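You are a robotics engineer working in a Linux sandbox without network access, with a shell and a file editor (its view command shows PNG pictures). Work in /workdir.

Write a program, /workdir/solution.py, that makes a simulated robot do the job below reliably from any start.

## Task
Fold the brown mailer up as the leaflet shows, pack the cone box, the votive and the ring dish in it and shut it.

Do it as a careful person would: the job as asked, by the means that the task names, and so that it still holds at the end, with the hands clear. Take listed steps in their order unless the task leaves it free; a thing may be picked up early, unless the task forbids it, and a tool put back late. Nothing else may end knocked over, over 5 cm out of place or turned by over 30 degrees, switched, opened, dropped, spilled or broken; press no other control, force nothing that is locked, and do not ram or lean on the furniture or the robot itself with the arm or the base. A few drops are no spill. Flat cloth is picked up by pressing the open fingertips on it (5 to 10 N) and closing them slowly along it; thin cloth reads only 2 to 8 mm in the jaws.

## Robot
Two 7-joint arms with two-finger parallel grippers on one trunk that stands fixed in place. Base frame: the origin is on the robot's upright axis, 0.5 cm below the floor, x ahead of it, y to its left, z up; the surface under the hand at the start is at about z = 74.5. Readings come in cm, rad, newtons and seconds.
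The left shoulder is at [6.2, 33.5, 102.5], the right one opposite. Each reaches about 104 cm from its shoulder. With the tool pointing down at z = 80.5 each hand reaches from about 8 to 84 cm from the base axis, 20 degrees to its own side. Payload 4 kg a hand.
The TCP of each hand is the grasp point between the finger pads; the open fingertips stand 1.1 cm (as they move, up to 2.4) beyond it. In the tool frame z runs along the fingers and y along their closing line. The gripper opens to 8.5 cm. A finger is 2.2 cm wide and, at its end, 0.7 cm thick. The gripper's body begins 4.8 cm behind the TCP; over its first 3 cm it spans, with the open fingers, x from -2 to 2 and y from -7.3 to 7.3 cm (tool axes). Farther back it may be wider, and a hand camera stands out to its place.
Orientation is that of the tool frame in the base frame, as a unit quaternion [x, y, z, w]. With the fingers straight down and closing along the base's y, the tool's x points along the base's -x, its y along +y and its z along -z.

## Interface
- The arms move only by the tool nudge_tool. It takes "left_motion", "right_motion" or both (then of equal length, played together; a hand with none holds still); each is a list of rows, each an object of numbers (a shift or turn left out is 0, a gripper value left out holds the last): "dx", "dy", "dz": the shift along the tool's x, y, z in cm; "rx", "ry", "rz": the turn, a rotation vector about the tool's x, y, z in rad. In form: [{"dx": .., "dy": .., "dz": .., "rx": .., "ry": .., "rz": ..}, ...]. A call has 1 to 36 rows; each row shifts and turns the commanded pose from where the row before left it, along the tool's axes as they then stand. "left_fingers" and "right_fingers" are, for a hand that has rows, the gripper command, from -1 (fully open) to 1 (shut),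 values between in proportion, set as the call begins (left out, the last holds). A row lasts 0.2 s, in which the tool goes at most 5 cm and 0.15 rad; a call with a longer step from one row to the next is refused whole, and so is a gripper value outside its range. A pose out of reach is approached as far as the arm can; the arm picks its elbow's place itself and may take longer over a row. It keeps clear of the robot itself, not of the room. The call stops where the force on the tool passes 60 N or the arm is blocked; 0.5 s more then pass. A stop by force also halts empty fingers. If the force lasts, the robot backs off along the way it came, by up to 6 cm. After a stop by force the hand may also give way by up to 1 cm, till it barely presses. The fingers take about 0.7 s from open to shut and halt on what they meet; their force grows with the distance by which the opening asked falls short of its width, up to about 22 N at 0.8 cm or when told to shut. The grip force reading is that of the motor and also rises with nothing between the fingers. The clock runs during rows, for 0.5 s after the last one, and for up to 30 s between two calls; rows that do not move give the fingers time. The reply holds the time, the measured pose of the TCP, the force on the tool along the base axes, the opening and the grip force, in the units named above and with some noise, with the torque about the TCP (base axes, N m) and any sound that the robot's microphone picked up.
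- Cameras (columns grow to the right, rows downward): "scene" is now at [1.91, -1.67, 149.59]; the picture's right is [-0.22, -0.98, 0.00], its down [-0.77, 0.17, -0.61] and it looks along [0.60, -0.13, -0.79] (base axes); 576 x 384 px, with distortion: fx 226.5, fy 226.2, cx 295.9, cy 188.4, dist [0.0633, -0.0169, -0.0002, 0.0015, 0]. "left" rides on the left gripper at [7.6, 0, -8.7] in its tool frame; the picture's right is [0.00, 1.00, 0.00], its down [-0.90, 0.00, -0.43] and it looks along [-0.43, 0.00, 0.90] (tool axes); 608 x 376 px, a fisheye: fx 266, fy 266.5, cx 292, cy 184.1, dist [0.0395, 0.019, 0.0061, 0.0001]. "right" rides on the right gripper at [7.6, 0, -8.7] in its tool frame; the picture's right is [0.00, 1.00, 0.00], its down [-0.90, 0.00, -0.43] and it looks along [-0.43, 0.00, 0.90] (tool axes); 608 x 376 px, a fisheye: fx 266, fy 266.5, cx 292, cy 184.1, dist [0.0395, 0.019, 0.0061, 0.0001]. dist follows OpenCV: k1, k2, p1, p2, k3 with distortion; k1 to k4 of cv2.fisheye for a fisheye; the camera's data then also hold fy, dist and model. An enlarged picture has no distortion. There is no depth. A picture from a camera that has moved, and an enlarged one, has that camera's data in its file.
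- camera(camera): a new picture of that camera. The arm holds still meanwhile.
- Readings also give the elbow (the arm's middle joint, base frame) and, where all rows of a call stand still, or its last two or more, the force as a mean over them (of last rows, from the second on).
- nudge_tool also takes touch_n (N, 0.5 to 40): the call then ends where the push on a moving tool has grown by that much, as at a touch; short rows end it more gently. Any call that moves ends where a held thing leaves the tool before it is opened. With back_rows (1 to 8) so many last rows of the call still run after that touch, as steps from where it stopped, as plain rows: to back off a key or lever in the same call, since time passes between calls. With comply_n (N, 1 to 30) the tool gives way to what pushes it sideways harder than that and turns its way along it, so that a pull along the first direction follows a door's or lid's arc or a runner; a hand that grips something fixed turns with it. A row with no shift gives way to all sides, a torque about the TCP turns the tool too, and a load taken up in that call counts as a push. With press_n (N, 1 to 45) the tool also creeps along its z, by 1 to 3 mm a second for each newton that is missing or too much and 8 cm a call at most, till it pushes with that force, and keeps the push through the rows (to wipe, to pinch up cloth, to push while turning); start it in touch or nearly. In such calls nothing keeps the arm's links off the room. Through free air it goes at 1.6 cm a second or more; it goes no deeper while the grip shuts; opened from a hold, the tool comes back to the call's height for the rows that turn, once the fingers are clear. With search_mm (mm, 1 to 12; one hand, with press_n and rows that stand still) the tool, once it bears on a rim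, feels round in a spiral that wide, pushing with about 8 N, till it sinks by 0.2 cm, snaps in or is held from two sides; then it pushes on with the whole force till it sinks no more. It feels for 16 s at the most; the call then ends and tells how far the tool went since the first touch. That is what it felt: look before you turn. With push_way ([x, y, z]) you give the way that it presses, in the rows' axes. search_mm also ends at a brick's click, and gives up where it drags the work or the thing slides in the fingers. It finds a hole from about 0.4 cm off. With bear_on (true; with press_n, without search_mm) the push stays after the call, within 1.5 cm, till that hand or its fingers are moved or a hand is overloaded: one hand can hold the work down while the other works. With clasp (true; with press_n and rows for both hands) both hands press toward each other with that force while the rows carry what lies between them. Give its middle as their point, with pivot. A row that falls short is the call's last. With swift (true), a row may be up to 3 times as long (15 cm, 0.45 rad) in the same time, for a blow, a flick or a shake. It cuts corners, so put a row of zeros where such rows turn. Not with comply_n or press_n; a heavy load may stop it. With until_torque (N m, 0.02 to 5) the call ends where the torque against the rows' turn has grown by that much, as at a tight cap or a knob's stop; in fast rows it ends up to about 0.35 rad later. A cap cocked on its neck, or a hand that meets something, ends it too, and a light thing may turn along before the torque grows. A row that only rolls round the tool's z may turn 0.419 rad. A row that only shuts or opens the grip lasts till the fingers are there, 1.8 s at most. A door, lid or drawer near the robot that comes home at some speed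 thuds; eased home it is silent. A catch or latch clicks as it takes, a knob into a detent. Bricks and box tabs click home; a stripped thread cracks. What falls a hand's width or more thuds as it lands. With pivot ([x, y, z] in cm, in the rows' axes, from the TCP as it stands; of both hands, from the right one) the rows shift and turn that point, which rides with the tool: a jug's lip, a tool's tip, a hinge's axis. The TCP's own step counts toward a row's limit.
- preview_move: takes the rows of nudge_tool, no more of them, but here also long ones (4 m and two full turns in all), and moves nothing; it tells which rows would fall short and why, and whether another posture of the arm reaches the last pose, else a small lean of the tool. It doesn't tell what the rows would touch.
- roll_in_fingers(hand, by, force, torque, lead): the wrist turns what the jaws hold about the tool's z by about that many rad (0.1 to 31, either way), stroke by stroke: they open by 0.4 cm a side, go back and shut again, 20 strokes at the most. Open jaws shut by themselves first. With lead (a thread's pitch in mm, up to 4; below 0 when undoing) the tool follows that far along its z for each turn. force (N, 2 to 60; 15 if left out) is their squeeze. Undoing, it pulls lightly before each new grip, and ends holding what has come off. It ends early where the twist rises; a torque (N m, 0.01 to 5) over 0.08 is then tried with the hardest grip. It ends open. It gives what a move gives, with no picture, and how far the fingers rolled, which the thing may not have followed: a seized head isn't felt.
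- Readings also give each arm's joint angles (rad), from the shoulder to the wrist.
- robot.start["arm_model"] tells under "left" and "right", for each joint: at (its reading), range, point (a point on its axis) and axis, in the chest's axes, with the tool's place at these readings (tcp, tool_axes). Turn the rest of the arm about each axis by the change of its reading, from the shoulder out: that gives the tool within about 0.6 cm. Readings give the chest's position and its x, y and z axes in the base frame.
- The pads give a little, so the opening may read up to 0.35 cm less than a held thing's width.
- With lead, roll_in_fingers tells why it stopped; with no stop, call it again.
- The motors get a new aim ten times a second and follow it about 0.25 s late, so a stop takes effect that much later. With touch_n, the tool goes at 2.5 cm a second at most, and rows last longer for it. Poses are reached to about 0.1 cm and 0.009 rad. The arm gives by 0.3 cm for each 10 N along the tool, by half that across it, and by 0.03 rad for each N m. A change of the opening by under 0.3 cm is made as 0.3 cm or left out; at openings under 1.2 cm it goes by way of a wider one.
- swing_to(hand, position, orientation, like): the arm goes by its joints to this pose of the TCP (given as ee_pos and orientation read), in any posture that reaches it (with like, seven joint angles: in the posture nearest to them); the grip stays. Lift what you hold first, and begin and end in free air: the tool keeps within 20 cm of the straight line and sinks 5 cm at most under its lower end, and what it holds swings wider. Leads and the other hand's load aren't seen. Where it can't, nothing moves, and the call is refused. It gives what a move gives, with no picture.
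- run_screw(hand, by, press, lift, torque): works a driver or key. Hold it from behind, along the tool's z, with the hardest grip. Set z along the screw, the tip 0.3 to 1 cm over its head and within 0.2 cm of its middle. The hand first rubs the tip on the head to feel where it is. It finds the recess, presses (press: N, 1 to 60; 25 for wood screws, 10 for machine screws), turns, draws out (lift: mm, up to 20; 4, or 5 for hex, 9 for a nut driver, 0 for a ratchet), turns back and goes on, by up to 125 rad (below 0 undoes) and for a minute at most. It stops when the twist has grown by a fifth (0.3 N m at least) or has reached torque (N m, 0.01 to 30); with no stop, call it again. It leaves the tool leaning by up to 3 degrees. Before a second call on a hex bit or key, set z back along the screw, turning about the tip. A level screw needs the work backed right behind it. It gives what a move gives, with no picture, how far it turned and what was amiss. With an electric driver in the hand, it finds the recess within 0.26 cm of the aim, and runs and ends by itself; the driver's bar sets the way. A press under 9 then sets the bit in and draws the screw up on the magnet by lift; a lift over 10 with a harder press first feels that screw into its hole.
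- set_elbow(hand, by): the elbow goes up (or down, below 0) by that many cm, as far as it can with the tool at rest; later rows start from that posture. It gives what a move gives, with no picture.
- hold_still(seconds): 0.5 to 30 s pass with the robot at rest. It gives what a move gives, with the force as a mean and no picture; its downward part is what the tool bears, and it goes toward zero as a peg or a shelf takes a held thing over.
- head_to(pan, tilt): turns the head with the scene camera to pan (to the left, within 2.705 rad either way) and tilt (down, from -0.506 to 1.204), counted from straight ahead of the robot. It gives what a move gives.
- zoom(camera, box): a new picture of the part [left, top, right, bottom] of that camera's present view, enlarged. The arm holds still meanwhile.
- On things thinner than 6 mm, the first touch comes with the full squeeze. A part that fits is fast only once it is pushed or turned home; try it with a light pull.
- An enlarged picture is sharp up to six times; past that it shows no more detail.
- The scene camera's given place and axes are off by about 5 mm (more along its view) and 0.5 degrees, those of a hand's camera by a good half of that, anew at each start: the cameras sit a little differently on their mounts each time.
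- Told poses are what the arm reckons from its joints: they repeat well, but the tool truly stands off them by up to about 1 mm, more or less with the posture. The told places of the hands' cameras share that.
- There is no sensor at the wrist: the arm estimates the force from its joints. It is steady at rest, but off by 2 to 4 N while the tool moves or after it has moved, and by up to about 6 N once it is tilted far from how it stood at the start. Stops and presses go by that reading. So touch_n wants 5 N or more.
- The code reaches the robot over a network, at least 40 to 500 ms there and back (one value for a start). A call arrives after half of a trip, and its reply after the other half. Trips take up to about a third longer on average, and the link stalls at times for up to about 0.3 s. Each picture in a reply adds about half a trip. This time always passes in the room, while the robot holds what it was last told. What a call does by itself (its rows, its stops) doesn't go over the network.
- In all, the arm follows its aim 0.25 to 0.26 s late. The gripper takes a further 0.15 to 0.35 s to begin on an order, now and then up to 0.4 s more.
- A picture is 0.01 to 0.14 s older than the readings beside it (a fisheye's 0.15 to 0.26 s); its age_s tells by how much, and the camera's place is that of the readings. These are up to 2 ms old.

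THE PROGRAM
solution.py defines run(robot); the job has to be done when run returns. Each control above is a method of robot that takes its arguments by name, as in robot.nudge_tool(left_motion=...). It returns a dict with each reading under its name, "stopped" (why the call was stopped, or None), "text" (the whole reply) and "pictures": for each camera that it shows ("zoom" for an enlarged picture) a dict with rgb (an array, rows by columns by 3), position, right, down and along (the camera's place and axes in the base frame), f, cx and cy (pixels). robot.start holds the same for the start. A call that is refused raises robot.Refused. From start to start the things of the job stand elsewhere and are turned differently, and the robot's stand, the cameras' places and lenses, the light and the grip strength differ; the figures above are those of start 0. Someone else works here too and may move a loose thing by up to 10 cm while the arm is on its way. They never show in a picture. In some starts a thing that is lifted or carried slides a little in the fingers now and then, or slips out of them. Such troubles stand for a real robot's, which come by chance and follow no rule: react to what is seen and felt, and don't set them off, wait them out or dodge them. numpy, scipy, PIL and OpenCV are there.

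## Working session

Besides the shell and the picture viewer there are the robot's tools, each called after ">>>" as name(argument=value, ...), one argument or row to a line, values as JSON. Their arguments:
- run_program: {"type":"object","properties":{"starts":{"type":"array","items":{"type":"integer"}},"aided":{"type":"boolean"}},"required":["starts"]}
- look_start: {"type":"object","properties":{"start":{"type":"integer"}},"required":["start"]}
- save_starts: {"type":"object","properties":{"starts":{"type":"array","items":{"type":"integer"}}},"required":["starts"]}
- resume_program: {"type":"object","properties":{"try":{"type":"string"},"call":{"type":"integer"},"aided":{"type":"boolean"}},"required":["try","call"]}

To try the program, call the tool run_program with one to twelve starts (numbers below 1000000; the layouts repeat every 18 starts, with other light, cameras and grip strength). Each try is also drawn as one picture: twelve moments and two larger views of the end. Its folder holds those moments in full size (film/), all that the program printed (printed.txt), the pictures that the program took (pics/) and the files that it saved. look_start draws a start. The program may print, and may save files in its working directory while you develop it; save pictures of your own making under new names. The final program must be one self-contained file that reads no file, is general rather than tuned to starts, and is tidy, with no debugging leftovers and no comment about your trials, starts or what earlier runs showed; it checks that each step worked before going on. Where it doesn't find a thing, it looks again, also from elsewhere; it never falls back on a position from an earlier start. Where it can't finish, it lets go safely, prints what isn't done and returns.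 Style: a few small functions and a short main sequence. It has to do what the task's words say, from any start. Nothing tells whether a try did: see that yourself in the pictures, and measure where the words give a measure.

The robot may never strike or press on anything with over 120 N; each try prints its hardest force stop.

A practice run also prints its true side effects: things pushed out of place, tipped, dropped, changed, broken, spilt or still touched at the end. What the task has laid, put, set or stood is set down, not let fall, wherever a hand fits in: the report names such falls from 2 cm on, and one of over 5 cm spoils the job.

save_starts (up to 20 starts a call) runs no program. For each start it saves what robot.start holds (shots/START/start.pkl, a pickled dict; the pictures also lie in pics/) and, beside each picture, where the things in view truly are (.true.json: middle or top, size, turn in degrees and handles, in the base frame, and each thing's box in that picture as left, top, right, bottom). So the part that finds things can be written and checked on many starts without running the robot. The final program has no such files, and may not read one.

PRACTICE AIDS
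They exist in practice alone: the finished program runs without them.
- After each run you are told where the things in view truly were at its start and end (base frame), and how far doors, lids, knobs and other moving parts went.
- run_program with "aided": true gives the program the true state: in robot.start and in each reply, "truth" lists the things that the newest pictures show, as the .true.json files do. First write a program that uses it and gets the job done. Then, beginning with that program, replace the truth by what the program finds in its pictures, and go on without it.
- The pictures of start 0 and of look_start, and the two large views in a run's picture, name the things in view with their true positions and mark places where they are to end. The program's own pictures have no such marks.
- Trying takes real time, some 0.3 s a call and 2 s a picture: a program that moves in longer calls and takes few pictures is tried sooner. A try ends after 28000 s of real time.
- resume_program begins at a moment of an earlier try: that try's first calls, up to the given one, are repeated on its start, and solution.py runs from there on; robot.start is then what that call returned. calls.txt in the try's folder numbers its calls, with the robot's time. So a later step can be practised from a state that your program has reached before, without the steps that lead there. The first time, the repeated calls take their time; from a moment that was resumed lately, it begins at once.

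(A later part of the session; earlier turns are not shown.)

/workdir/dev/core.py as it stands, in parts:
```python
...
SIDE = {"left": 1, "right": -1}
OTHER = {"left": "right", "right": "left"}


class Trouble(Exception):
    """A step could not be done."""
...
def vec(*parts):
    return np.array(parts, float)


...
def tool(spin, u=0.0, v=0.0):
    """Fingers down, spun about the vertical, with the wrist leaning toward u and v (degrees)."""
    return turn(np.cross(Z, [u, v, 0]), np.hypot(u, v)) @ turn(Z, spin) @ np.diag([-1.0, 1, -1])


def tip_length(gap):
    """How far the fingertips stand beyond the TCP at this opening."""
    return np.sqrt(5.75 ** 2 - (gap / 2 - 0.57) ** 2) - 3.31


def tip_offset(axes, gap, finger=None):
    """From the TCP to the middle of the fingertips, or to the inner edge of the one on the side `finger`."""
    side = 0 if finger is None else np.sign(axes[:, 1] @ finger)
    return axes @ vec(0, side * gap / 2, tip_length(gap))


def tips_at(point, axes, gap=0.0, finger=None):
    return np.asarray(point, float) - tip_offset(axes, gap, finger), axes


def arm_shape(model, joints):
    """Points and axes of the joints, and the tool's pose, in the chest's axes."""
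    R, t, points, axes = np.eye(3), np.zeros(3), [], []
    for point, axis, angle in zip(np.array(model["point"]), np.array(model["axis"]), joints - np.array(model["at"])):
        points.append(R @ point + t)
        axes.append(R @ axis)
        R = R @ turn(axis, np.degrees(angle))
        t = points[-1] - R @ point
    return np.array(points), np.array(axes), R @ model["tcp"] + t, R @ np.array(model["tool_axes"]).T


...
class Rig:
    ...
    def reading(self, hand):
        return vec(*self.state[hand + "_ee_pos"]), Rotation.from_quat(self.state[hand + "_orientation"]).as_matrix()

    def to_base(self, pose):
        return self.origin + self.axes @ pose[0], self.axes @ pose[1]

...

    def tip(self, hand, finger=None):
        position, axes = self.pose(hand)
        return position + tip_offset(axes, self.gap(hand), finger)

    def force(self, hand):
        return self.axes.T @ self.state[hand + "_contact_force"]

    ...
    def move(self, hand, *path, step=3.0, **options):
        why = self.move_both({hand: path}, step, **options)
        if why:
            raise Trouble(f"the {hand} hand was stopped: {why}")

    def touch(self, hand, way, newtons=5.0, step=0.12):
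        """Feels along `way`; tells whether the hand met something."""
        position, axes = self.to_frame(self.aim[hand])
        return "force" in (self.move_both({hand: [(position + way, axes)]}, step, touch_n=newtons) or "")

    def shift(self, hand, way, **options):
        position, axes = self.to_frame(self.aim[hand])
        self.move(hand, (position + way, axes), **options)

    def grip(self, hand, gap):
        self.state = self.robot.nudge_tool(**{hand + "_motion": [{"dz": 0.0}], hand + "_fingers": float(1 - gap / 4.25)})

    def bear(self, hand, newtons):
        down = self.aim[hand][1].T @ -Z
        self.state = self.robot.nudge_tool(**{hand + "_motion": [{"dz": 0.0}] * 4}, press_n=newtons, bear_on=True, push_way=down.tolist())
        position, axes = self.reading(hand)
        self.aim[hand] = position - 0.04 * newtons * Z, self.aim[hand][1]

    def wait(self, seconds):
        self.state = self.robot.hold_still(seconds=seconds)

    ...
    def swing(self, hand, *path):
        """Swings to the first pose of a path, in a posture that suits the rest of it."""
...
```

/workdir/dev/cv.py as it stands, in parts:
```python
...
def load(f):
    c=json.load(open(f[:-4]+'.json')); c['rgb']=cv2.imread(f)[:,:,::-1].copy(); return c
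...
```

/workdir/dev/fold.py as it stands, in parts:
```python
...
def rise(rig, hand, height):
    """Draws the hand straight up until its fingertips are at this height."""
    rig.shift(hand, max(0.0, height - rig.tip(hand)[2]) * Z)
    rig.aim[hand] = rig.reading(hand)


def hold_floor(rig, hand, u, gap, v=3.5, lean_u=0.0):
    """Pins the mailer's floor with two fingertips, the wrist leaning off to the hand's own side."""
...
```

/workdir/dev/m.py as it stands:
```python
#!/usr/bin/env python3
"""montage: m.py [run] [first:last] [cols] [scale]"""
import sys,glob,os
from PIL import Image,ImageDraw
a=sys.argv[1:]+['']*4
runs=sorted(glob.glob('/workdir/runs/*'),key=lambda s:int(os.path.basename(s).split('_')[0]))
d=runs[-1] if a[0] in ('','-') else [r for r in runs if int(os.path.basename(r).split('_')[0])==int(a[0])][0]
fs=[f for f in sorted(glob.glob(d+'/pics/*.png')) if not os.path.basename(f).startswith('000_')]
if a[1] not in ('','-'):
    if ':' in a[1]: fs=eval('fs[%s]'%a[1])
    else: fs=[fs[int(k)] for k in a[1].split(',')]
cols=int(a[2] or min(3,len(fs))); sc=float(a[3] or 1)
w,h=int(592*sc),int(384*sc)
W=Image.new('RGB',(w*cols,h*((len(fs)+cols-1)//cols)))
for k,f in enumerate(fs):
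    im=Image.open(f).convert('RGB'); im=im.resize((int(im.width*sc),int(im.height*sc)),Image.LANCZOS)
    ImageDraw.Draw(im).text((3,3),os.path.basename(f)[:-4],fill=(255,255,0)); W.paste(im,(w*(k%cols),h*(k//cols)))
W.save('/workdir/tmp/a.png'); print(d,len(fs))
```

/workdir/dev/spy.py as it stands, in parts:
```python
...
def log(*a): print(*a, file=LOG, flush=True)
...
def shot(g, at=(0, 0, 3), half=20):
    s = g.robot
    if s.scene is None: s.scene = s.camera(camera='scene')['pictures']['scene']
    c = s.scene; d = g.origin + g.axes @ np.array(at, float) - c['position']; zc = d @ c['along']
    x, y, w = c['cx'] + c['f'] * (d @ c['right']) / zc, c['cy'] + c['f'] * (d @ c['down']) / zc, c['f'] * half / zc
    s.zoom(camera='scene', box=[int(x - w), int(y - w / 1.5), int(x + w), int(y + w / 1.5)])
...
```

View /workdir/start0/pics/000_scene.png

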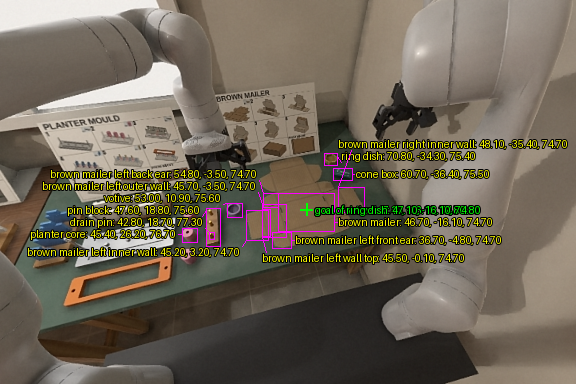

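View /workdir/runs/016_start0/film.png

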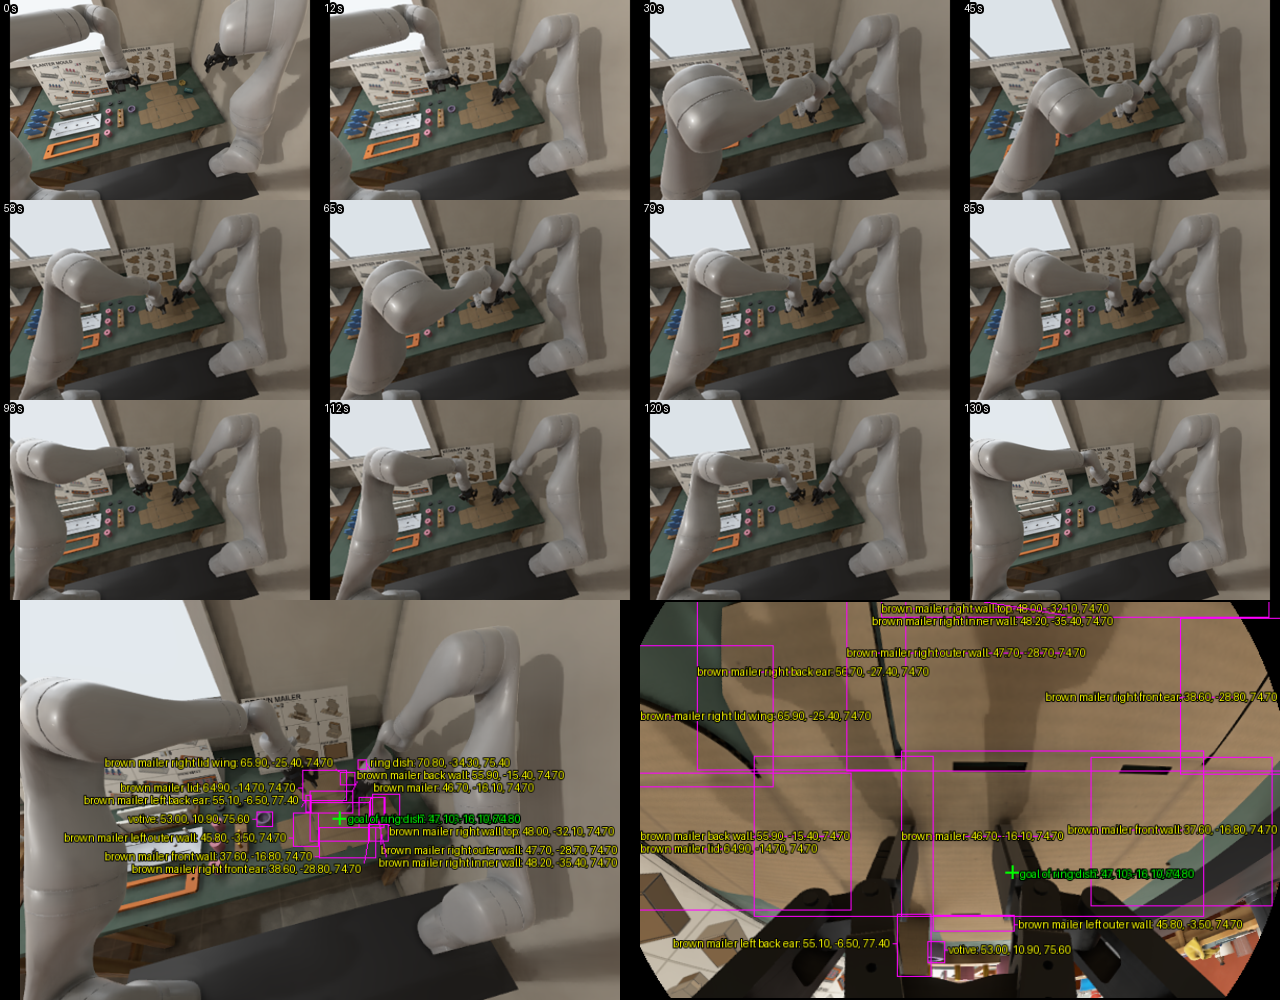

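```bash
cd /workdir && ls tmp runs/002*/pics runs/003*/pics | head -60; python3 - <<'E'
import json
t=json.load(open('shots/0/pics/000_right.true.json'))
for x in (t if isinstance(t,list) else t.get('things',t)): print(x)
E
```

```text
runs/002_start4/pics:
000_left.json
000_left.png
000_right.json
000_right.png
000_scene.json
000_scene.png
001_zoom.json
001_zoom.png
002_zoom.json
002_zoom.png
003_zoom.json
003_zoom.png
004_zoom.json
004_zoom.png
005_zoom.json
005_zoom.png
006_zoom.json
006_zoom.png

runs/003_start0/pics:
000_left.json
000_left.png
000_right.json
000_right.png
000_scene.json
000_scene.png
004_left.json
004_left.png
005_zoom.json
005_zoom.png
022_zoom.json
022_zoom.png

tmp:
a.png
scenes_a.png
scenes_b.png
{'name': 'brown mailer', 'centre': [46.7, -16.1, 74.7], 'size': [19.1, 12.3, 0.3], 'yaw': -86.0, 'tilt': 0, 'foot_top_z': [74.5, 74.8], 'box': [385, 72, 496, 161]}
{'name': 'cone box', 'centre': [60.7, -36.4, 75.5], 'size': [7.0, 4.0, 2.0], 'yaw': -120.0, 'tilt': 0, 'foot_top_z': [74.5, 76.5], 'box': [300, 177, 347, 217]}
{'name': 'brown mailer inside', 'top': [47.1, -16.1, 74.8], 'size': [14.7, 9.6], 'yaw': -86.0}
{'name': 'votive', 'centre': [53.0, 10.9, 75.6], 'size': [5.4, 5.4, 2.2], 'yaw': -176.0, 'tilt': 0, 'foot_top_z': [74.5, 76.7], 'box': [527, 147, 553, 175]}
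{'name': 'ring dish', 'centre': [70.8, -34.3, 75.4], 'size': [6.2, 5.4, 1.8], 'yaw': 152.0, 'tilt': 0, 'foot_top_z': [74.5, 76.3], 'box': [314, 228, 348, 256]}
{'name': 'drain pin', 'centre': [47.6, 18.8, 77.3], 'size': [1.0, 1.0, 4.0], 'yaw': -89.0, 'tilt': 0, 'foot_top_z': [75.3, 79.3], 'box': [571, 138, 584, 147]}
{'name': 'drain pin', 'centre': [42.8, 18.7, 77.3], 'size': [1.0, 1.0, 4.0], 'yaw': -89.0, 'tilt': 0, 'foot_top_z': [75.3, 79.3], 'box': [577, 117, 591, 125]}
{'name': 'brown mailer left inner wall', 'centre': [45.2, 3.2, 74.7], 'handles': [[45.0, 5.4, 74.7]], 'moves': 'turns', 'axis': [1.0, 0.08, 0.0], 'pivot': [45.4, 0.2, 74.7], 'now': 0.0, 'shut_open': [90.0, 0.0], 'box': [501, 86, 544, 153]}
{'name': 'drain pin', 'centre': [52.4, 18.9, 77.3], 'size': [1.0, 1.0, 4.0], 'yaw': -89.0, 'tilt': 0, 'foot_top_z': [75.3, 79.3], 'box': [565, 159, 577, 168]}
{'name': 'brown mailer left wall top', 'centre': [45.5, -0.1, 74.7], 'moves': 'turns', 'axis': [1.0, 0.08, 0.0], 'pivot': [45.5, -0.5, 74.7], 'now': 0.0, 'shut_open': [90.0, 0.0], 'box': [499, 87, 523, 152]}
{'name': 'pin block', 'centre': [47.6, 18.8, 75.6], 'size': [4.0, 14.0, 2.2], 'yaw': -89.0, 'tilt': 0, 'foot_top_z': [74.5, 76.7], 'box': [547, 101, 591, 172]}
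{'name': 'brown mailer left outer wall', 'centre': [45.7, -3.5, 74.7], 'moves': 'turns', 'axis': [1.0, 0.08, 0.0], 'pivot': [45.9, -6.6, 74.7], 'now': 0.0, 'shut_open': [90.0, 0.0], 'box': [475, 81, 521, 156]}
{'name': 'brown mailer left back ear', 'centre': [54.8, -3.5, 74.7], 'handles': [[54.2, -1.3, 74.7]], 'moves': 'turns', 'axis': [1.0, 0.08, 0.0], 'pivot': [55.2, -6.2, 74.7], 'now': 0.0, 'shut_open': [90.0, 0.0], 'box': [473, 152, 502, 181]}
{'name': 'brown mailer left front ear', 'centre': [36.7, -4.8, 74.7], 'handles': [[36.9, -2.6, 74.7]], 'moves': 'turns', 'axis': [1.0, 0.08, 0.0], 'pivot': [36.7, -7.6, 74.7], 'now': -0.0, 'shut_open': [90.0, 0.0], 'box': [483, 51, 519, 90]}
{'name': 'brown mailer right inner wall', 'centre': [48.1, -35.4, 74.7], 'handles': [[48.3, -37.6, 74.7]], 'moves': 'turns', 'axis': [-1.0, -0.08, 0.0], 'pivot': [47.9, -32.4, 74.7], 'now': 0.0, 'shut_open': [90.0, 0.0], 'box': [309, 84, 351, 159]}
{'name': 'planter core', 'centre': [45.4, 26.2, 76.7], 'size': [3.6, 3.6, 4.4], 'yaw': 91.0, 'tilt': 0, 'foot_top_z': [74.5, 78.9], 'box': [580, 123, 608, 146]}
```

```bash
cd /workdir && cat > dev/t2.py <<'E'
OUT=open('out.txt','w')
def out(*a): print(*a,file=OUT,flush=True)
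def trial(g):
    hold_floor(g, 'right', 0, 7, 4.5)
    h='left'
    for name,hinge,o,L,spins in (('front wall',vec(-6.15,4,.15),-X,6.27,(270,180)),('left outer wall',vec(0,9.58,.15),Y,12.67,(180,270))):
      for kind,spin,gap,leans in (('y',spins[0],3.5,(8,)),('y',spins[0],7,(4,)),('x',spins[1],0,(0,4,15))):
        g.grip(h,gap); first=True
        for lean in leans:
          A=tool(spin,*lean*o[:2])
          off=(A[:,0]*np.sign(A[:,0]@o)*1.1) if kind=='x' else 0*X
          fg=o if kind=='y' else None
          P=lambda r,z: tips_at(hinge+o*r+(z-.15)*Z+off,A,gap,fg)
          now=lambda: (((g.tip(h,fg)-off-hinge)@o-L),(g.tip(h,fg)-off)[2])
          if first: g.swing(h,P(L+.7,10),P(L+.7,.7)); first=False
          for d in (0,.12,.25):
            g.move(h,P(L+.7,.7)); g.aim[h]=g.reading(h); g.move(h,P(L+.7,.7))
            g.touch(h,-1.2*Z); z=now()[1]; s=f'{name[:5]} {kind} gap{gap} lean{lean} d{d} z0={z:.2f} '
            try:
              for r in (.25,-.15,-.35):
                g.move(h,P(L+r,z-d),step=.1); s+='| %.2f %.2f F%.0f,%.0f '%(*now(),g.force(h)@o,g.force(h)[2])
              g.move(h,P(L-.39,z+.7),step=.1); s+='| up %.2f %.2f F%.0f,%.0f a=%.1f'%(*now(),g.force(h)@o,g.force(h)[2],g.robot.T['brown mailer '+name]['now'])
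            except Trouble as e: s+=str(e)[:60]
            out(s)
        g.move(h,P(L+.7,.8)); rise(g,h,10)
E
dev/b t2
```

```text
(no output)
```

>>> run_program(
  starts=[0],
  aided=true,
)

```text
start 0: the program ran to its end; ended at 421 s after 239 calls; force stops 0; side effects: mailer is still touched; picture: runs/017_start0/film.png
truly, at the start (base frame, cm): brown mailer middle [46.7, -16.1, 74.7], turned -86.0 degrees; cone box middle [60.7, -36.4, 75.5], turned -120.0 degrees; brown mailer inside top [47.1, -16.1, 74.8], turned -86.0 degrees; votive middle [53.0, 10.9, 75.6], turned -176.0 degrees; ring dish middle [70.8, -34.3, 75.4], turned 152.0 degrees; drain pin middle [47.6, 18.8, 77.3], turned -89.0 degrees; drain pin middle [42.8, 18.7, 77.3], turned -89.0 degrees; brown mailer left inner wall middle [45.2, 3.2, 74.7], turned to 0.0 degrees (shut 90.0, open 0.0); drain pin middle [52.4, 18.9, 77.3], turned -89.0 degrees; brown mailer left wall top middle [45.5, -0.1, 74.7], turned to 0.0 degrees (shut 90.0, open 0.0); pin block middle [47.6, 18.8, 75.6], turned -89.0 degrees; brown mailer left outer wall middle [45.7, -3.5, 74.7], turned to 0.0 degrees (shut 90.0, open 0.0); brown mailer left back ear middle [54.8, -3.5, 74.7], turned to 0.0 degrees (shut 90.0, open 0.0); brown mailer left front ear middle [36.7, -4.8, 74.7], turned to -0.0 degrees (shut 90.0, open 0.0); brown mailer right inner wall middle [48.1, -35.4, 74.7], turned to 0.0 degrees (shut 90.0, open 0.0); planter core middle [45.4, 26.2, 76.7], turned 91.0 degrees
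truly, at the end (base frame, cm): brown mailer middle [46.9, -16.2, 74.7], turned -86.0 degrees; cone box middle [60.7, -36.4, 75.5], turned -120.0 degrees; brown mailer inside top [47.3, -16.1, 74.8], turned -86.0 degrees; votive middle [53.0, 10.9, 75.6], turned -176.0 degrees; ring dish middle [70.8, -34.3, 75.4], turned 152.0 degrees; brown mailer right outer wall middle [47.8, -28.8, 74.7], turned to 0.0 degrees (shut 90.0, open 0.0); brown mailer back wall middle [56.1, -15.5, 74.7], turned to 0.0 degrees (shut 90.0, open 0.0); brown mailer front wall middle [37.7, -16.9, 74.7], turned to 0.7 degrees (shut 90.0, open 0.0); brown mailer right wall top middle [48.1, -32.2, 74.7], turned to -0.0 degrees (shut 90.0, open 0.0); brown mailer right back ear middle [56.8, -27.4, 74.7], turned to 0.0 degrees (shut 90.0, open 0.0); brown mailer right front ear middle [38.7, -28.8, 74.7], turned to -0.0 degrees (shut 90.0, open 0.0); brown mailer left inner wall middle [45.4, 3.1, 74.9], turned to 1.3 degrees (shut 90.0, open 0.0); drain pin middle [42.8, 18.7, 77.3], turned -89.0 degrees; drain pin middle [47.6, 18.8, 77.3], turned -89.0 degrees; brown mailer right inner wall middle [48.3, -35.5, 74.7], turned to -0.0 degrees (shut 90.0, open 0.0); brown mailer left wall top middle [45.7, -0.2, 74.7], turned to 1.2 degrees (shut 90.0, open 0.0)
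truly, parts that move: brown mailer left inner wall turns from 90 (shut) to 0 (open) degrees: 0 at the start, 0 to 2.1 on the way, 1.3 at the end; brown mailer left wall top turns from 90 (shut) to 0 (open) degrees: 0 at the start, 0 to 2.3 on the way, 1.2 at the end; brown mailer left outer wall turns from 90 (shut) to 0 (open) degrees: 0 at the start, 0 to 3.3 on the way, 2.8 at the end; brown mailer left back ear turns from 90 (shut) to 0 (open) degrees: 0 at the start, 0 to 0 on the way, 0 at the end; brown mailer left front ear turns from 90 (shut) to 0 (open) degrees: -0 at the start, -0 to -0 on the way, -0 at the end; brown mailer right inner wall turns from 90 (shut) to 0 (open) degrees: 0 at the start, 0 to 0 on the way, -0 at the end; brown mailer right outer wall turns from 90 (shut) to 0 (open) degrees: 0 at the start, 0 to 0 on the way, 0 at the end; brown mailer back wall turns from 90 (shut) to 0 (open) degrees: -0 at the start, -0 to -0 on the way, 0 at the end
```

```bash
cd /workdir && cat runs/017*/out.txt; tail -5 runs/017*/log.txt; grep -o 'M=.*' runs/017*/log.txt | uniq | tr '\n' ' '
```

```text
front y gap3.5 lean8 d0 z0=0.06 | 0.24 0.10 F1,-1 | -0.12 0.11 F0,-0 | -0.15 0.12 F2,-1 | up -0.50 0.87 F-1,-1 a=0.8
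front y gap3.5 lean8 d0.12 z0=0.07 | 0.32 0.08 F3,3 | -0.10 0.07 F3,2 | -0.13 0.07 F4,3 | up -0.19 0.63 F2,-4 a=5.5
front y gap3.5 lean8 d0.25 z0=0.07 | 0.47 0.07 F1,3 | 0.10 0.06 F4,3 | -0.10 0.05 F2,3 | up -0.22 0.67 F4,-4 a=6.0
front y gap7 lean4 d0 z0=0.05 | 0.22 0.07 F0,-2 | -0.13 0.07 F1,-1 | -0.16 0.06 F3,-1 | up -0.19 0.62 F3,-2 a=5.2
front y gap7 lean4 d0.12 z0=0.07 | 0.31 0.03 F2,1 | -0.10 0.02 F3,1 | -0.14 0.02 F4,0 | up -0.21 0.55 F4,-4 a=5.0
front y gap7 lean4 d0.25 z0=0.04 | 0.48 0.02 F1,4 | 0.03 0.04 F3,4 | -0.16 0.04 F4,3 | up -0.22 0.54 F3,-2 a=5.2
front x gap0 lean0 d0 z0=-0.00 | 0.18 -0.03 F0,0 | -0.15 0.02 F1,-2 | -0.16 0.01 F4,-1 | up -0.20 0.55 F4,-2 a=5.6
front x gap0 lean0 d0.12 z0=0.02 | 0.24 0.02 F2,1 | -0.09 -0.00 F4,1 | -0.16 0.01 F5,1 | up -0.20 0.52 F3,-3 a=4.1
front x gap0 lean0 d0.25 z0=0.01 | 0.35 0.01 F2,5 | 0.06 -0.00 F5,5 | -0.11 -0.00 F6,5 | up -0.20 0.58 F3,-1 a=4.7
front x gap0 lean4 d0 z0=0.14 | 0.19 0.16 F2,2 | -0.21 0.15 F1,1 | -0.22 0.15 F3,1 | up -0.23 0.59 F4,-3 a=4.6
front x gap0 lean4 d0.12 z0=0.14 | 0.31 0.15 F2,4 | -0.12 0.14 F2,4 | -0.21 0.13 F3,4 | up -0.25 0.59 F3,-3 a=3.9
front x gap0 lean4 d0.25 z0=0.15 | 0.51 0.15 F4,6 | 0.11 0.14 F3,6 | -0.18 0.15 F3,4 | up -0.25 0.68 F3,-3 a=4.5
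front x gap0 lean15 d0 z0=0.55 | 0.19 0.60 F-0,-1 | -0.21 0.61 F1,-0 | -0.42 0.55 F1,-1 | up -0.49 1.29 F-0,-1 a=0.8
front x gap0 lean15 d0.12 z0=0.55 | 0.22 0.57 F2,2 | -0.17 0.58 F2,2 | -0.32 0.59 F2,3 | up -0.43 1.29 F1,-2 a=0.8
front x gap0 lean15 d0.25 z0=0.56 | 0.41 0.54 F3,6 | 0.08 0.55 F3,4 | -0.12 0.56 F3,5 | up -0.43 1.20 F0,-1 a=0.8
left  y gap3.5 lean8 d0 z0=0.09 | 0.28 0.10 F1,-1 | -0.10 0.10 F2,0 | -0.11 0.14 F4,-0 | up -0.17 0.76 F4,-2 a=1.6
left  y gap3.5 lean8 d0.12 z0=0.07 | 0.28 0.07 F2,2 | -0.12 0.08 F3,1 | -0.14 0.08 F5,2 | up -0.18 0.70 F5,-2 a=3.3
left  y gap3.5 lean8 d0.25 z0=0.07 | 0.38 0.10 F2,3 | -0.03 0.08 F4,3 | -0.12 0.07 F5,3 | up -0.15 0.66 F5,-1 a=2.9
left  y gap7 lean4 d0 z0=0.05 | 0.28 0.07 F1,1 | -0.08 0.05 F0,2 | -0.10 0.04 F4,1 | up -0.12 0.70 F2,-1 a=3.1
left  y gap7 lean4 d0.12 z0=0.03 | 0.32 0.05 F3,2 | 0.01 0.03 F3,2 | -0.11 0.04 F6,3 | up -0.12 0.65 F4,-2 a=3.0
left  y gap7 lean4 d0.25 z0=0.05 | 0.56 0.05 F3,5 | 0.13 0.02 F5,4 | -0.11 0.03 F4,4 | up -0.14 0.67 F3,-2 a=3.1
left  x gap0 lean0 d0 z0=-0.00 | 0.34 0.01 F2,-1 | -0.07 0.02 F3,0 | -0.08 0.02 F7,1 | up -0.12 0.69 F6,-3 a=3.0
left  x gap0 lean0 d0.12 z0=0.01 | 0.23 0.01 F3,1 | -0.07 -0.00 F3,3 | -0.07 -0.00 F5,4 | up -0.10 0.56 F4,-2 a=2.8
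left  x gap0 lean0 d0.25 z0=0.01 | 0.29 0.02 F5,7 | -0.07 -0.00 F7,6 | -0.08 -0.00 F9,7 | up -0.11 0.59 F4,-3 a=3.0
left  x gap0 lean4 d0 z0=0.18 | 0.18 0.15 F2,1 | -0.11 0.15 F4,1 | -0.11 0.15 F7,0 | up -0.14 0.75 F5,-3 a=2.9
left  x gap0 lean4 d0.12 z0=0.15 | 0.28 0.15 F2,1 | -0.09 0.16 F4,2 | -0.10 0.16 F6,3 | up -0.13 0.71 F5,-2 a=2.8
left  x gap0 lean4 d0.25 z0=0.14 | 0.34 0.14 F6,7 | -0.03 0.17 F6,6 | -0.12 0.16 F8,6 | up -0.16 0.70 F7,-2 a=2.6
left  x gap0 lean15 d0 z0=0.61 | 0.21 0.62 F2,0 | -0.12 0.60 F2,-1 | -0.13 0.58 F5,-1 | up -0.19 1.21 F5,-0 a=2.4
left  x gap0 lean15 d0.12 z0=0.58 | 0.32 0.56 F2,1 | -0.14 0.57 F3,2 | -0.15 0.57 F6,3 | up -0.19 1.17 F5,-1 a=2.5
left  x gap0 lean15 d0.25 z0=0.59 | 0.47 0.55 F4,6 | 0.09 0.55 F4,6 | -0.13 0.55 F5,5 | up -0.18 1.21 F5,-2 a=2.8
235 trial  l[0.1,23.4,0.3]w0.00 F[-0,4,6]
236 trial  l[0.1,23.2,0.3]w0.00 F[-1,5,5] low=0
237 trial  l[0.1,23.1,0.9]w0.00 F[0,5,-2] liw=2 low=3 lwt=2
238 trial  l[-0.1,24.0,0.5]w0.00 F[-1,2,-1] liw=1 lwt=1
239 rise  l[0.0,24.0,10.0]w0.00 F[0,1,-0]
M=0.0,0.0,0.2y0t0 M=0.1,0.0,0.2y0t0 M=0.2,0.0,0.2y0t0 M=0.2,-0.1,0.2y0t0 
```

```bash
cd /workdir
python3 - <<'E'
s=open('/workdir/dev/core.py').read()
a=s.index('def tip_offset'); b=s.index('def arm_shape')
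s=s[:a]+'''def tip_offset(axes, gap, facing=None):
    """From the TCP to the middle of the fingertips, or to their working edge that faces a given way."""
    x, y, _ = (0, 0, 0) if facing is None else np.asarray(facing) @ axes
    edge = (PAD / 2 * np.sign(x), 0) if abs(x) > abs(y) else (0, -gap / 2 * np.sign(y))
    return axes @ vec(*edge, tip_length(gap))


def tips_at(point, axes, gap=0.0, facing=None):
    return np.asarray(point, float) - tip_offset(axes, gap, facing), axes


'''+s[b:]
s=s.replace('def tip(self, hand, finger=None)','def tip(self, hand, facing=None)').replace('self.gap(hand), finger)','self.gap(hand), facing)')
s=s.replace('OTHER = {"left": "right", "right": "left"}\n','OTHER = {"left": "right", "right": "left"}\nPAD = 2.2\n')
open('/workdir/dev/core.py','w').write(s)
E
cat > dev/fold.py <<'E'

# ---------------------------------------------------------------- folding

CREASE_TIME = 5.0
HINGE_Z, WALL_U, WALL_V, EAR_V, HEIGHT, EAR = 0.15, 6.15, 9.58, 9.25, 6.11, 5.55


def outward(hand, **lean):
    """Fingers closing along u, the camera on the hand's own side."""
    return tool(180 + 90 * SIDE[hand], **lean)


def rise(rig, hand, height):
    """Draws the hand straight up until its fingertips are at this height."""
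    rig.shift(hand, max(0.0, height - rig.tip(hand)[2]) * Z)
    rig.aim[hand] = rig.reading(hand)


def hold_down(rig, hand, u, v, gap, axes):
    """Pins the mailer to the table with two fingertips."""
    over, near = (tips_at((u, v, z), axes, gap) for z in (11, 1.4))
    rig.grip(hand, gap)
    rig.swing(hand, over, near)
    rig.move(hand, near)
    if not rig.touch(hand, -1.5 * Z):
        raise Trouble("the mailer's floor was not felt")
    rig.bear(hand, 25)


def on_flap(hinge, out, degrees, radius):
    """A point on the back of a flap that is raised by this angle."""
    a = np.radians(degrees)
    return hinge + radius * (np.cos(a) * out + np.sin(a) * Z) + HINGE_Z * (np.sin(a) * out - np.cos(a) * Z)


def pry(rig, hand, hinge, out, length, axes, angle=42):
    """Lifts a flat flap by its edge with the side of the shut fingers, so that it stays partly up."""
    def finger(degrees, radius, up=0.0):
        return tips_at(on_flap(hinge, out, degrees, radius) + up * Z, axes, 0, -out)

    rig.grip(hand, 0)
    rig.swing(hand, finger(0, length + 0.8, 10), finger(0, length), finger(160, length))
    rig.move(hand, finger(0, length + 0.8, 0.7))
    rig.touch(hand, -1.3 * Z)
    table = rig.tip(hand)[2]
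    rig.move(hand, finger(0, length + 0.6, table - 0.1), finger(0, length - 0.35, table - 0.1), step=0.15)
    log('edge', (rig.tip(hand, -out) - hinge) @ out - length, table)
    rig.move(hand, *[finger(a, length - 0.35, table) for a in range(0, angle + 1, 3)])
    rig.wait(1.5)
    rig.move(hand, finger(angle - 5, length + 1), finger(angle / 2, length + 1.2))


def fold_flap(rig, hand, hinge, out, length, axes, angle):
    """Pries a flat flap up, gets behind it and creases it over to `angle`."""
    def finger(degrees):
        if degrees < 90:
            point = on_flap(hinge, out, degrees, length - 0.25) - np.interp(degrees, [50, 90], [1.5, 1.0]) * Z
        else:
            point = on_flap(hinge, out, degrees, length - 1.2)
        return tips_at(point, axes, 0, -out)

    pry(rig, hand, hinge, out, length, axes)
    rig.move(hand, (finger(20)[0] + 1.2 * out, axes), *[finger(a) for a in np.linspace(20, angle, 28)])
    rig.wait(CREASE_TIME)
    rig.move(hand, *[finger(a) for a in np.linspace(angle, 90, 8)], (finger(90)[0] + 2 * out, axes))
    rise(rig, hand, 10)


def fold_front_ear(rig, hand):
    """Sweeps an ear of the standing front wall into the box and creases it, one finger backing the wall."""
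    side, gap = SIDE[hand], 2.6
    way = [tips_at((u, side * v, 3.0), outward(hand), gap, X)
           for u, v in ((-13.2, 12.6), (-8.5, 12.6), (-7.5, 11.6), (-7.4, 9.0), (-6.5, 7.5), (-6.3, 6.35))]
    rig.grip(hand, gap)
    rig.swing(hand, (way[0][0] + 7 * Z, way[0][1]), *way)
    rig.move(hand, way[0])
    for w in way[1:]: rig.move(hand, w, step=0.5)
    rig.wait(CREASE_TIME)
    rig.shift(hand, 5.5 * side * Y, step=0.7)
    rise(rig, hand, 10)


def fold_ears(rig, hand):
    side = SIDE[hand]
    fold_front_ear(rig, hand)
    fold_flap(rig, hand, vec(8.8, side * EAR_V, HINGE_Z), side * Y, EAR, outward(hand), 152)
E
cat > dev/t1.py <<'E'
def trial(g):
    hold_down(g, 'right', 5.5, -4.5, 8, outward('right', v=-20))
    fold_flap(g, 'left', vec(-6.15, 5, 0.15), -X, HEIGHT, tool(180), 138)
    fold_ears(g, 'left')
    rise(g,'right',10); g.shift('right',-8*Y)
    hold_down(g, 'left', 5.5, 3, 8, outward('left', v=15))
    fold_ears(g, 'right')
    rise(g,'left',12)
    g.shift('left',15*Y)
    shot(g)
E
dev/b t1
```

```text
(no output)
```

>>> run_program(
  starts=[0],
  aided=true,
)

```text
start 0: the program ran to its end; ended at 116 s after 41 calls; force stops 0; side effects: none; picture: runs/018_start0/film.png
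truly, at the start (base frame, cm): brown mailer middle [46.7, -16.1, 74.7], turned -86.0 degrees; cone box middle [60.7, -36.4, 75.5], turned -120.0 degrees; brown mailer inside top [47.1, -16.1, 74.8], turned -86.0 degrees; votive middle [53.0, 10.9, 75.6], turned -176.0 degrees; ring dish middle [70.8, -34.3, 75.4], turned 152.0 degrees; drain pin middle [47.6, 18.8, 77.3], turned -89.0 degrees; drain pin middle [42.8, 18.7, 77.3], turned -89.0 degrees; brown mailer left inner wall middle [45.2, 3.2, 74.7], turned to 0.0 degrees (shut 90.0, open 0.0); drain pin middle [52.4, 18.9, 77.3], turned -89.0 degrees; brown mailer left wall top middle [45.5, -0.1, 74.7], turned to 0.0 degrees (shut 90.0, open 0.0); pin block middle [47.6, 18.8, 75.6], turned -89.0 degrees; brown mailer left outer wall middle [45.7, -3.5, 74.7], turned to 0.0 degrees (shut 90.0, open 0.0); brown mailer left back ear middle [54.8, -3.5, 74.7], turned to 0.0 degrees (shut 90.0, open 0.0); brown mailer left front ear middle [36.7, -4.8, 74.7], turned to -0.0 degrees (shut 90.0, open 0.0); brown mailer right inner wall middle [48.1, -35.4, 74.7], turned to 0.0 degrees (shut 90.0, open 0.0); planter core middle [45.4, 26.2, 76.7], turned 91.0 degrees
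truly, at the end (base frame, cm): brown mailer middle [46.9, -16.1, 74.7], turned -86.0 degrees; cone box middle [60.7, -36.4, 75.5], turned -120.0 degrees; brown mailer inside top [47.3, -16.1, 74.8], turned -86.0 degrees; votive middle [53.0, 10.9, 75.6], turned -176.0 degrees; ring dish middle [70.8, -34.3, 75.4], turned 152.0 degrees; brown mailer back wall middle [56.1, -15.5, 74.7], turned to -0.0 degrees (shut 90.0, open 0.0); brown mailer right back ear middle [56.7, -27.5, 74.7], turned to 0.0 degrees (shut 90.0, open 0.0); brown mailer left back ear middle [55.3, -6.2, 77.4], turned to 88.8 degrees (shut 90.0, open 0.0); brown mailer right outer wall middle [47.7, -28.7, 74.7], turned to 0.0 degrees (shut 90.0, open 0.0); brown mailer right wall top middle [47.9, -32.1, 74.7], turned to -0.0 degrees (shut 90.0, open 0.0); brown mailer lid middle [65.1, -14.9, 74.7], turned to 0.0 degrees (shut 90.0, open 0.0); brown mailer right lid wing middle [65.9, -25.6, 74.7], turned to 0.0 degrees (shut 90.0, open 0.0); brown mailer left outer wall middle [46.0, -3.5, 74.7], turned to 0.0 degrees (shut 90.0, open 0.0); brown mailer left wall top middle [45.8, -0.1, 74.7], turned to -0.0 degrees (shut 90.0, open 0.0); brown mailer left lid wing middle [64.5, -4.2, 74.7], turned to 0.0 degrees (shut 90.0, open 0.0); brown mailer front wall middle [37.7, -16.7, 74.7], turned to 0.1 degrees (shut 90.0, open 0.0)
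truly, parts that move: brown mailer left inner wall turns from 90 (shut) to 0 (open) degrees: 0 at the start, 0 to 0 on the way, -0 at the end; brown mailer left wall top turns from 90 (shut) to 0 (open) degrees: 0 at the start, 0 to 0 on the way, -0 at the end; brown mailer left outer wall turns from 90 (shut) to 0 (open) degrees: 0 at the start, 0 to 0 on the way, 0 at the end; brown mailer left back ear turns from 90 (shut) to 0 (open) degrees: 0 at the start, 0 to 152.4 on the way, 88.8 at the end; brown mailer left front ear turns from 90 (shut) to 0 (open) degrees: -0 at the start, -0 to -0 on the way, -0 at the end; brown mailer right inner wall turns from 90 (shut) to 0 (open) degrees: 0 at the start, 0 to 0 on the way, -0 at the end; brown mailer back wall turns from 90 (shut) to 0 (open) degrees: -0 at the start, -0 to -0 on the way, -0 at the end; brown mailer right back ear turns from 90 (shut) to 0 (open) degrees: 0 at the start, 0 to 0 on the way, 0 at the end
```

```bash
cd /workdir && dev/l; dev/m.py
```

```text
/workdir/runs/018_start0
1 hold_down G r[-2.1,-25.2,31.9]w8.05 F[0,0,0] M=0.0,0.0,0.2y0t0
2 hold_down S r[5.5,-4.5,10.9]w8.05 F[-1,0,2]
3 hold_down  r[5.5,-4.6,1.5]w8.05 F[1,0,2]
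4 hold_down T r[5.6,-4.5,0.6]w8.05 F[-2,1,4]
5 hold_down P r[5.6,-4.5,0.5]w8.61 F[-5,-1,24]
6 pry G l[0.3,23.3,27.9]w0.00 F[-0,1,-1]
7 pry S l[-14.2,5.0,10.1]w0.00 F[1,1,0]
8 pry  l[-14.1,5.1,0.6]w0.00 F[-0,1,-0]
9 pry T l[-14.2,5.1,0.0]w0.00 F[0,2,-2]
10 pry  l[-13.4,5.0,0.0]w0.00 F[-7,2,3]
edge 0.08540113236027391 0.03839915122325932
11 pry  l[-11.5,5.0,4.0]w0.00 F[-1,1,-2] M=0.1,0.0,0.2y0t0
12 pry W l[-11.6,5.0,3.9]w0.00 F[-1,1,-2] r[5.7,-4.5,0.5]w8.61 F[-4,0,24]
13 pry  l[-14.0,5.1,2.6]w0.00 F[1,1,-1]
14 fold_flap  l[-3.5,5.0,3.6]w0.00 F[-1,2,-0]
15 fold_flap W l[-3.6,5.0,3.5]w0.00 F[-1,2,-0] r[5.7,-4.5,0.5]w8.61 F[-3,0,24]
16 fold_flap  l[-9.2,5.1,5.1]w0.00 F[-1,-0,-1]
17 rise  l[-9.3,5.0,10.0]w0.00 F[-0,1,-2]
18 fold_front_ear G l[-9.3,5.0,9.9]w2.59 F[0,1,-0]
19 fold_front_ear S l[-11.9,12.6,10.0]w2.59 F[0,2,-1]
20 fold_front_ear  l[-12.0,12.7,3.0]w2.59 F[-0,-0,0]
21 fold_front_ear  l[-7.3,12.7,3.0]w2.59 F[1,1,-1]
22 fold_front_ear  l[-6.2,11.7,3.0]w2.59 F[-1,2,-0]
23 fold_front_ear  l[-6.2,9.1,2.9]w2.59 F[-0,2,-0]
24 fold_front_ear  l[-5.2,7.6,3.0]w2.59 F[-0,-0,-1]
25 fold_front_ear  l[-5.0,6.4,2.9]w2.59 F[-1,2,-2]
26 fold_front_ear W l[-5.0,6.4,2.9]w2.59 F[-0,2,-2] r[5.7,-4.5,0.5]w8.61 F[-4,0,23]
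27 fold_front_ear  l[-5.0,12.0,3.0]w2.59 F[1,1,-1]
28 rise  l[-4.9,11.9,10.0]w2.59 F[-0,2,-2]
29 pry G l[-5.0,12.0,10.0]w0.00 F[-1,1,-1]
30 pry S l[8.8,16.7,10.0]w0.00 F[-0,2,-1]
31 pry  l[8.8,16.7,0.7]w0.00 F[-1,1,0]
32 pry T l[8.8,16.7,0.0]w0.00 F[1,1,-1]
33 pry  l[8.9,16.0,0.0]w0.00 F[-2,9,6]
edge 0.12488874757093615 0.00832674417769308
34 pry  l[8.9,14.8,3.6]w0.00 F[-2,11,5] lbe=38
35 pry W l[8.9,14.8,3.6]w0.00 F[-1,11,4] r[5.7,-4.5,0.5]w8.64 F[-3,-0,23]
36 pry  l[8.8,16.6,2.4]w0.00 F[-1,1,-1] lbe=16
37 fold_flap  l[8.8,6.6,2.3]w0.00 F[1,2,1] lbe=152 M=0.2,0.0,0.2y0t0
38 fold_flap W l[8.8,6.6,2.3]w0.00 F[1,2,1] r[5.7,-4.5,0.5]w8.56 F[-6,-1,24]
39 fold_flap  l[8.8,12.5,4.4]w0.00 F[-0,1,0] lbe=89
40 rise  l[8.8,12.4,10.0]w0.00 F[-0,2,0]
41 rise  r[5.5,-4.5,3.1]w8.05 F[-1,-1,-1]
   ! stopped in row 2 (right hand): the held thing left the tool; the commanded pose is now the measured one
 trial(g)
         ~~~~~^^^
  File "solution.py", line 335, in trial
    rise(g,'right',10); g.shift('right',-8*Y)
    ~~~~^^^^^^^^^^^^^^
  File "solution.py", line 208, in rise
    rig.shift(hand, max(0.0, height - rig.tip(hand)[2]) * Z)
    ~~~~~~~~~^^^^^^^^^^^^^^^^^^^^^^^^^^^^^^^^^^^^^^^^^^^^^^^
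  File "solution.py", line 143, in shift
    self.move(hand, (position + way, axes), **options)
    ~~~~~~~~~^^^^^^^^^^^^^^^^^^^^^^^^^^^^^^^^^^^^^^^^^
  File "solution.py", line 134, in move
    raise Trouble(f"the {hand} hand was stopped: {why}")
<run_path>.Trouble: the right hand was stopped: stopped in row 2 (right hand): the held thing left the tool; the commanded pose is now the measured one
Traceback (most recent call last):
  File "/workdir/dev/m.py", line 14, in <module>
    W=Image.new('RGB',(w*cols,h*((len(fs)+cols-1)//cols)))
                                 ~~~~~~~~~~~~~~~~^^~~~~
ZeroDivisionError: integer division or modulo by zero
```

```bash
cd /workdir && cat > dev/t2.py <<'E'
def trial(g):
    h='left'; hinge=vec(-6.15,5,.15); out=-X; axes=tool(180); length=HEIGHT
    g.origin[:2]=46.7,-16.1
    def finger(degrees, radius, up=0.0):
        return tips_at(on_flap(hinge, out, degrees, radius) + up * Z, axes, 0, -out)
    g.aim[h]=g.to_base(finger(0,length-.35,-.06))
    for a in (0,0,1,2,3,5,8,12,16,20,25,30,36,42):
        g.move(h,finger(a,length-.35,.04)); log('   ',a,g.tip(h,X)-hinge, np.linalg.norm(g.tip(h,X)-hinge).round(2), g.robot.T['brown mailer front wall']['now'])
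E
dev/b t2 10
```

```text
(no output)
```

>>> resume_program(
  try="018_start0",
  call=10,
  aided=true,
)

```text
start 0: the program ran to its end; ended at 45 s after 14 calls; force stops 0; side effects: mailer is still touched; mailer back is still touched; picture: runs/019_start0/film.png
truly, at the start (base frame, cm): brown mailer middle [46.7, -16.1, 74.7], turned -86.0 degrees; cone box middle [60.7, -36.4, 75.5], turned -120.0 degrees; brown mailer inside top [47.1, -16.1, 74.8], turned -86.0 degrees; votive middle [53.0, 10.9, 75.6], turned -176.0 degrees; ring dish middle [70.8, -34.3, 75.4], turned 152.0 degrees; drain pin middle [47.6, 18.8, 77.3], turned -89.0 degrees; drain pin middle [42.8, 18.7, 77.3], turned -89.0 degrees; brown mailer left inner wall middle [45.2, 3.2, 74.7], turned to 0.0 degrees (shut 90.0, open 0.0); drain pin middle [52.4, 18.9, 77.3], turned -89.0 degrees; brown mailer left wall top middle [45.5, -0.1, 74.7], turned to 0.0 degrees (shut 90.0, open 0.0); pin block middle [47.6, 18.8, 75.6], turned -89.0 degrees; brown mailer left outer wall middle [45.7, -3.5, 74.7], turned to 0.0 degrees (shut 90.0, open 0.0); brown mailer left back ear middle [54.8, -3.5, 74.7], turned to 0.0 degrees (shut 90.0, open 0.0); brown mailer left front ear middle [36.7, -4.8, 74.7], turned to -0.0 degrees (shut 90.0, open 0.0); brown mailer right inner wall middle [48.1, -35.4, 74.7], turned to 0.0 degrees (shut 90.0, open 0.0); planter core middle [45.4, 26.2, 76.7], turned 91.0 degrees
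truly, at the end (base frame, cm): brown mailer middle [46.8, -16.1, 74.7], turned -86.0 degrees; cone box middle [60.7, -36.4, 75.5], turned -120.0 degrees; brown mailer inside top [47.2, -16.1, 74.8], turned -86.0 degrees; votive middle [53.0, 10.9, 75.6], turned -176.0 degrees; ring dish middle [70.8, -34.3, 75.4], turned 152.0 degrees; brown mailer back wall middle [56.0, -15.5, 74.7], turned to -0.0 degrees (shut 90.0, open 0.0); brown mailer right back ear middle [56.7, -27.4, 74.7], turned to 0.0 degrees (shut 90.0, open 0.0); brown mailer front wall middle [37.7, -16.7, 74.7], turned to 0.0 degrees (shut 90.0, open 0.0); brown mailer left front ear middle [37.0, -4.7, 74.7], turned to 0.0 degrees (shut 90.0, open 0.0); brown mailer right outer wall middle [47.7, -28.7, 74.7], turned to 0.0 degrees (shut 90.0, open 0.0); brown mailer right wall top middle [47.9, -32.1, 74.7], turned to -0.0 degrees (shut 90.0, open 0.0); brown mailer lid middle [65.1, -14.9, 74.7], turned to 0.0 degrees (shut 90.0, open 0.0); brown mailer right lid wing middle [65.9, -25.6, 74.7], turned to 0.0 degrees (shut 90.0, open 0.0); brown mailer left outer wall middle [46.0, -3.5, 74.7], turned to -0.0 degrees (shut 90.0, open 0.0); brown mailer right inner wall middle [48.1, -35.4, 74.7], turned to -0.0 degrees (shut 90.0, open 0.0); brown mailer right front ear middle [38.6, -28.6, 74.7], turned to 0.0 degrees (shut 90.0, open 0.0)
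truly, parts that move: brown mailer left inner wall turns from 90 (shut) to 0 (open) degrees: 0 at the start, 0 to 0 on the way, 0 at the end; brown mailer left wall top turns from 90 (shut) to 0 (open) degrees: 0 at the start, 0 to 0 on the way, 0 at the end; brown mailer left outer wall turns from 90 (shut) to 0 (open) degrees: 0 at the start, 0 to 0 on the way, -0 at the end; brown mailer left back ear turns from 90 (shut) to 0 (open) degrees: 0 at the start, 0 to 0 on the way, 0 at the end; brown mailer left front ear turns from 90 (shut) to 0 (open) degrees: -0 at the start, -0 to -0 on the way, 0 at the end; brown mailer right inner wall turns from 90 (shut) to 0 (open) degrees: 0 at the start, 0 to 0 on the way, -0 at the end; brown mailer back wall turns from 90 (shut) to 0 (open) degrees: -0 at the start, -0 to -0 on the way, -0 at the end; brown mailer right back ear turns from 90 (shut) to 0 (open) degrees: 0 at the start, 0 to 0 on the way, 0 at the end
```

```bash
cd /workdir && dev/l
```

```text
/workdir/runs/019_start0
11 trial  l[-13.4,5.1,0.0]w0.00 F[-6,2,1] M=0.0,0.0,0.2y0t0
    0 [-6.13  0.04 -0.15] 6.14 0.0
12 trial  l[-13.4,5.0,0.0]w0.00 F[-6,2,1]
    0 [-6.12  0.04 -0.16] 6.13 0.0
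13 trial  l[-13.3,5.1,0.0]w0.00 F[-6,1,-1] M=0.1,0.0,0.2y0t0
    1 [-6.01  0.11 -0.13] 6.01 -0.0
14 trial  l[-13.3,5.1,0.0]w0.00 F[-6,1,-1]
    2 [-6.    0.12 -0.13] 6.01 -0.0
15 trial  l[-13.3,5.1,0.1]w0.00 F[-6,1,-2] fw=1
    3 [-6.01  0.1  -0.03] 6.01 0.9
16 trial  l[-13.2,5.1,0.3]w0.00 F[-5,1,-2] fw=2
    5 [-5.99  0.1   0.12] 5.99 2.3
17 trial  l[-13.2,5.1,0.6]w0.00 F[-6,1,-3] fw=5
    8 [-5.95  0.1   0.41] 5.96 5.0
18 trial  l[-13.2,5.1,1.0]w0.00 F[-5,1,-4] fw=8
    12 [-5.9   0.13  0.81] 5.96 7.9
19 trial  l[-12.7,5.0,1.6]w0.00 F[-0,1,-2] fw=0
    16 [-5.48 -0.    1.46] 5.67 0.0
20 trial  l[-12.6,5.0,2.0]w0.00 F[0,1,-2]
    20 [-5.39 -0.01  1.86] 5.7 0.0
21 trial  l[-12.4,5.0,2.5]w0.00 F[0,0,-2]
    25 [-5.17  0.03  2.32] 5.67 0.0
22 trial  l[-12.2,5.0,2.9]w0.00 F[-1,1,-1]
    30 [-4.99  0.02  2.79] 5.72 0.0
23 trial  l[-12.0,5.1,3.4]w0.00 F[-1,1,-3]
    36 [-4.71  0.05  3.25] 5.72 0.0
24 trial  l[-11.5,5.0,3.9]w0.00 F[0,-0,-2]
    42 [-4.29  0.01  3.79] 5.72 0.0
```

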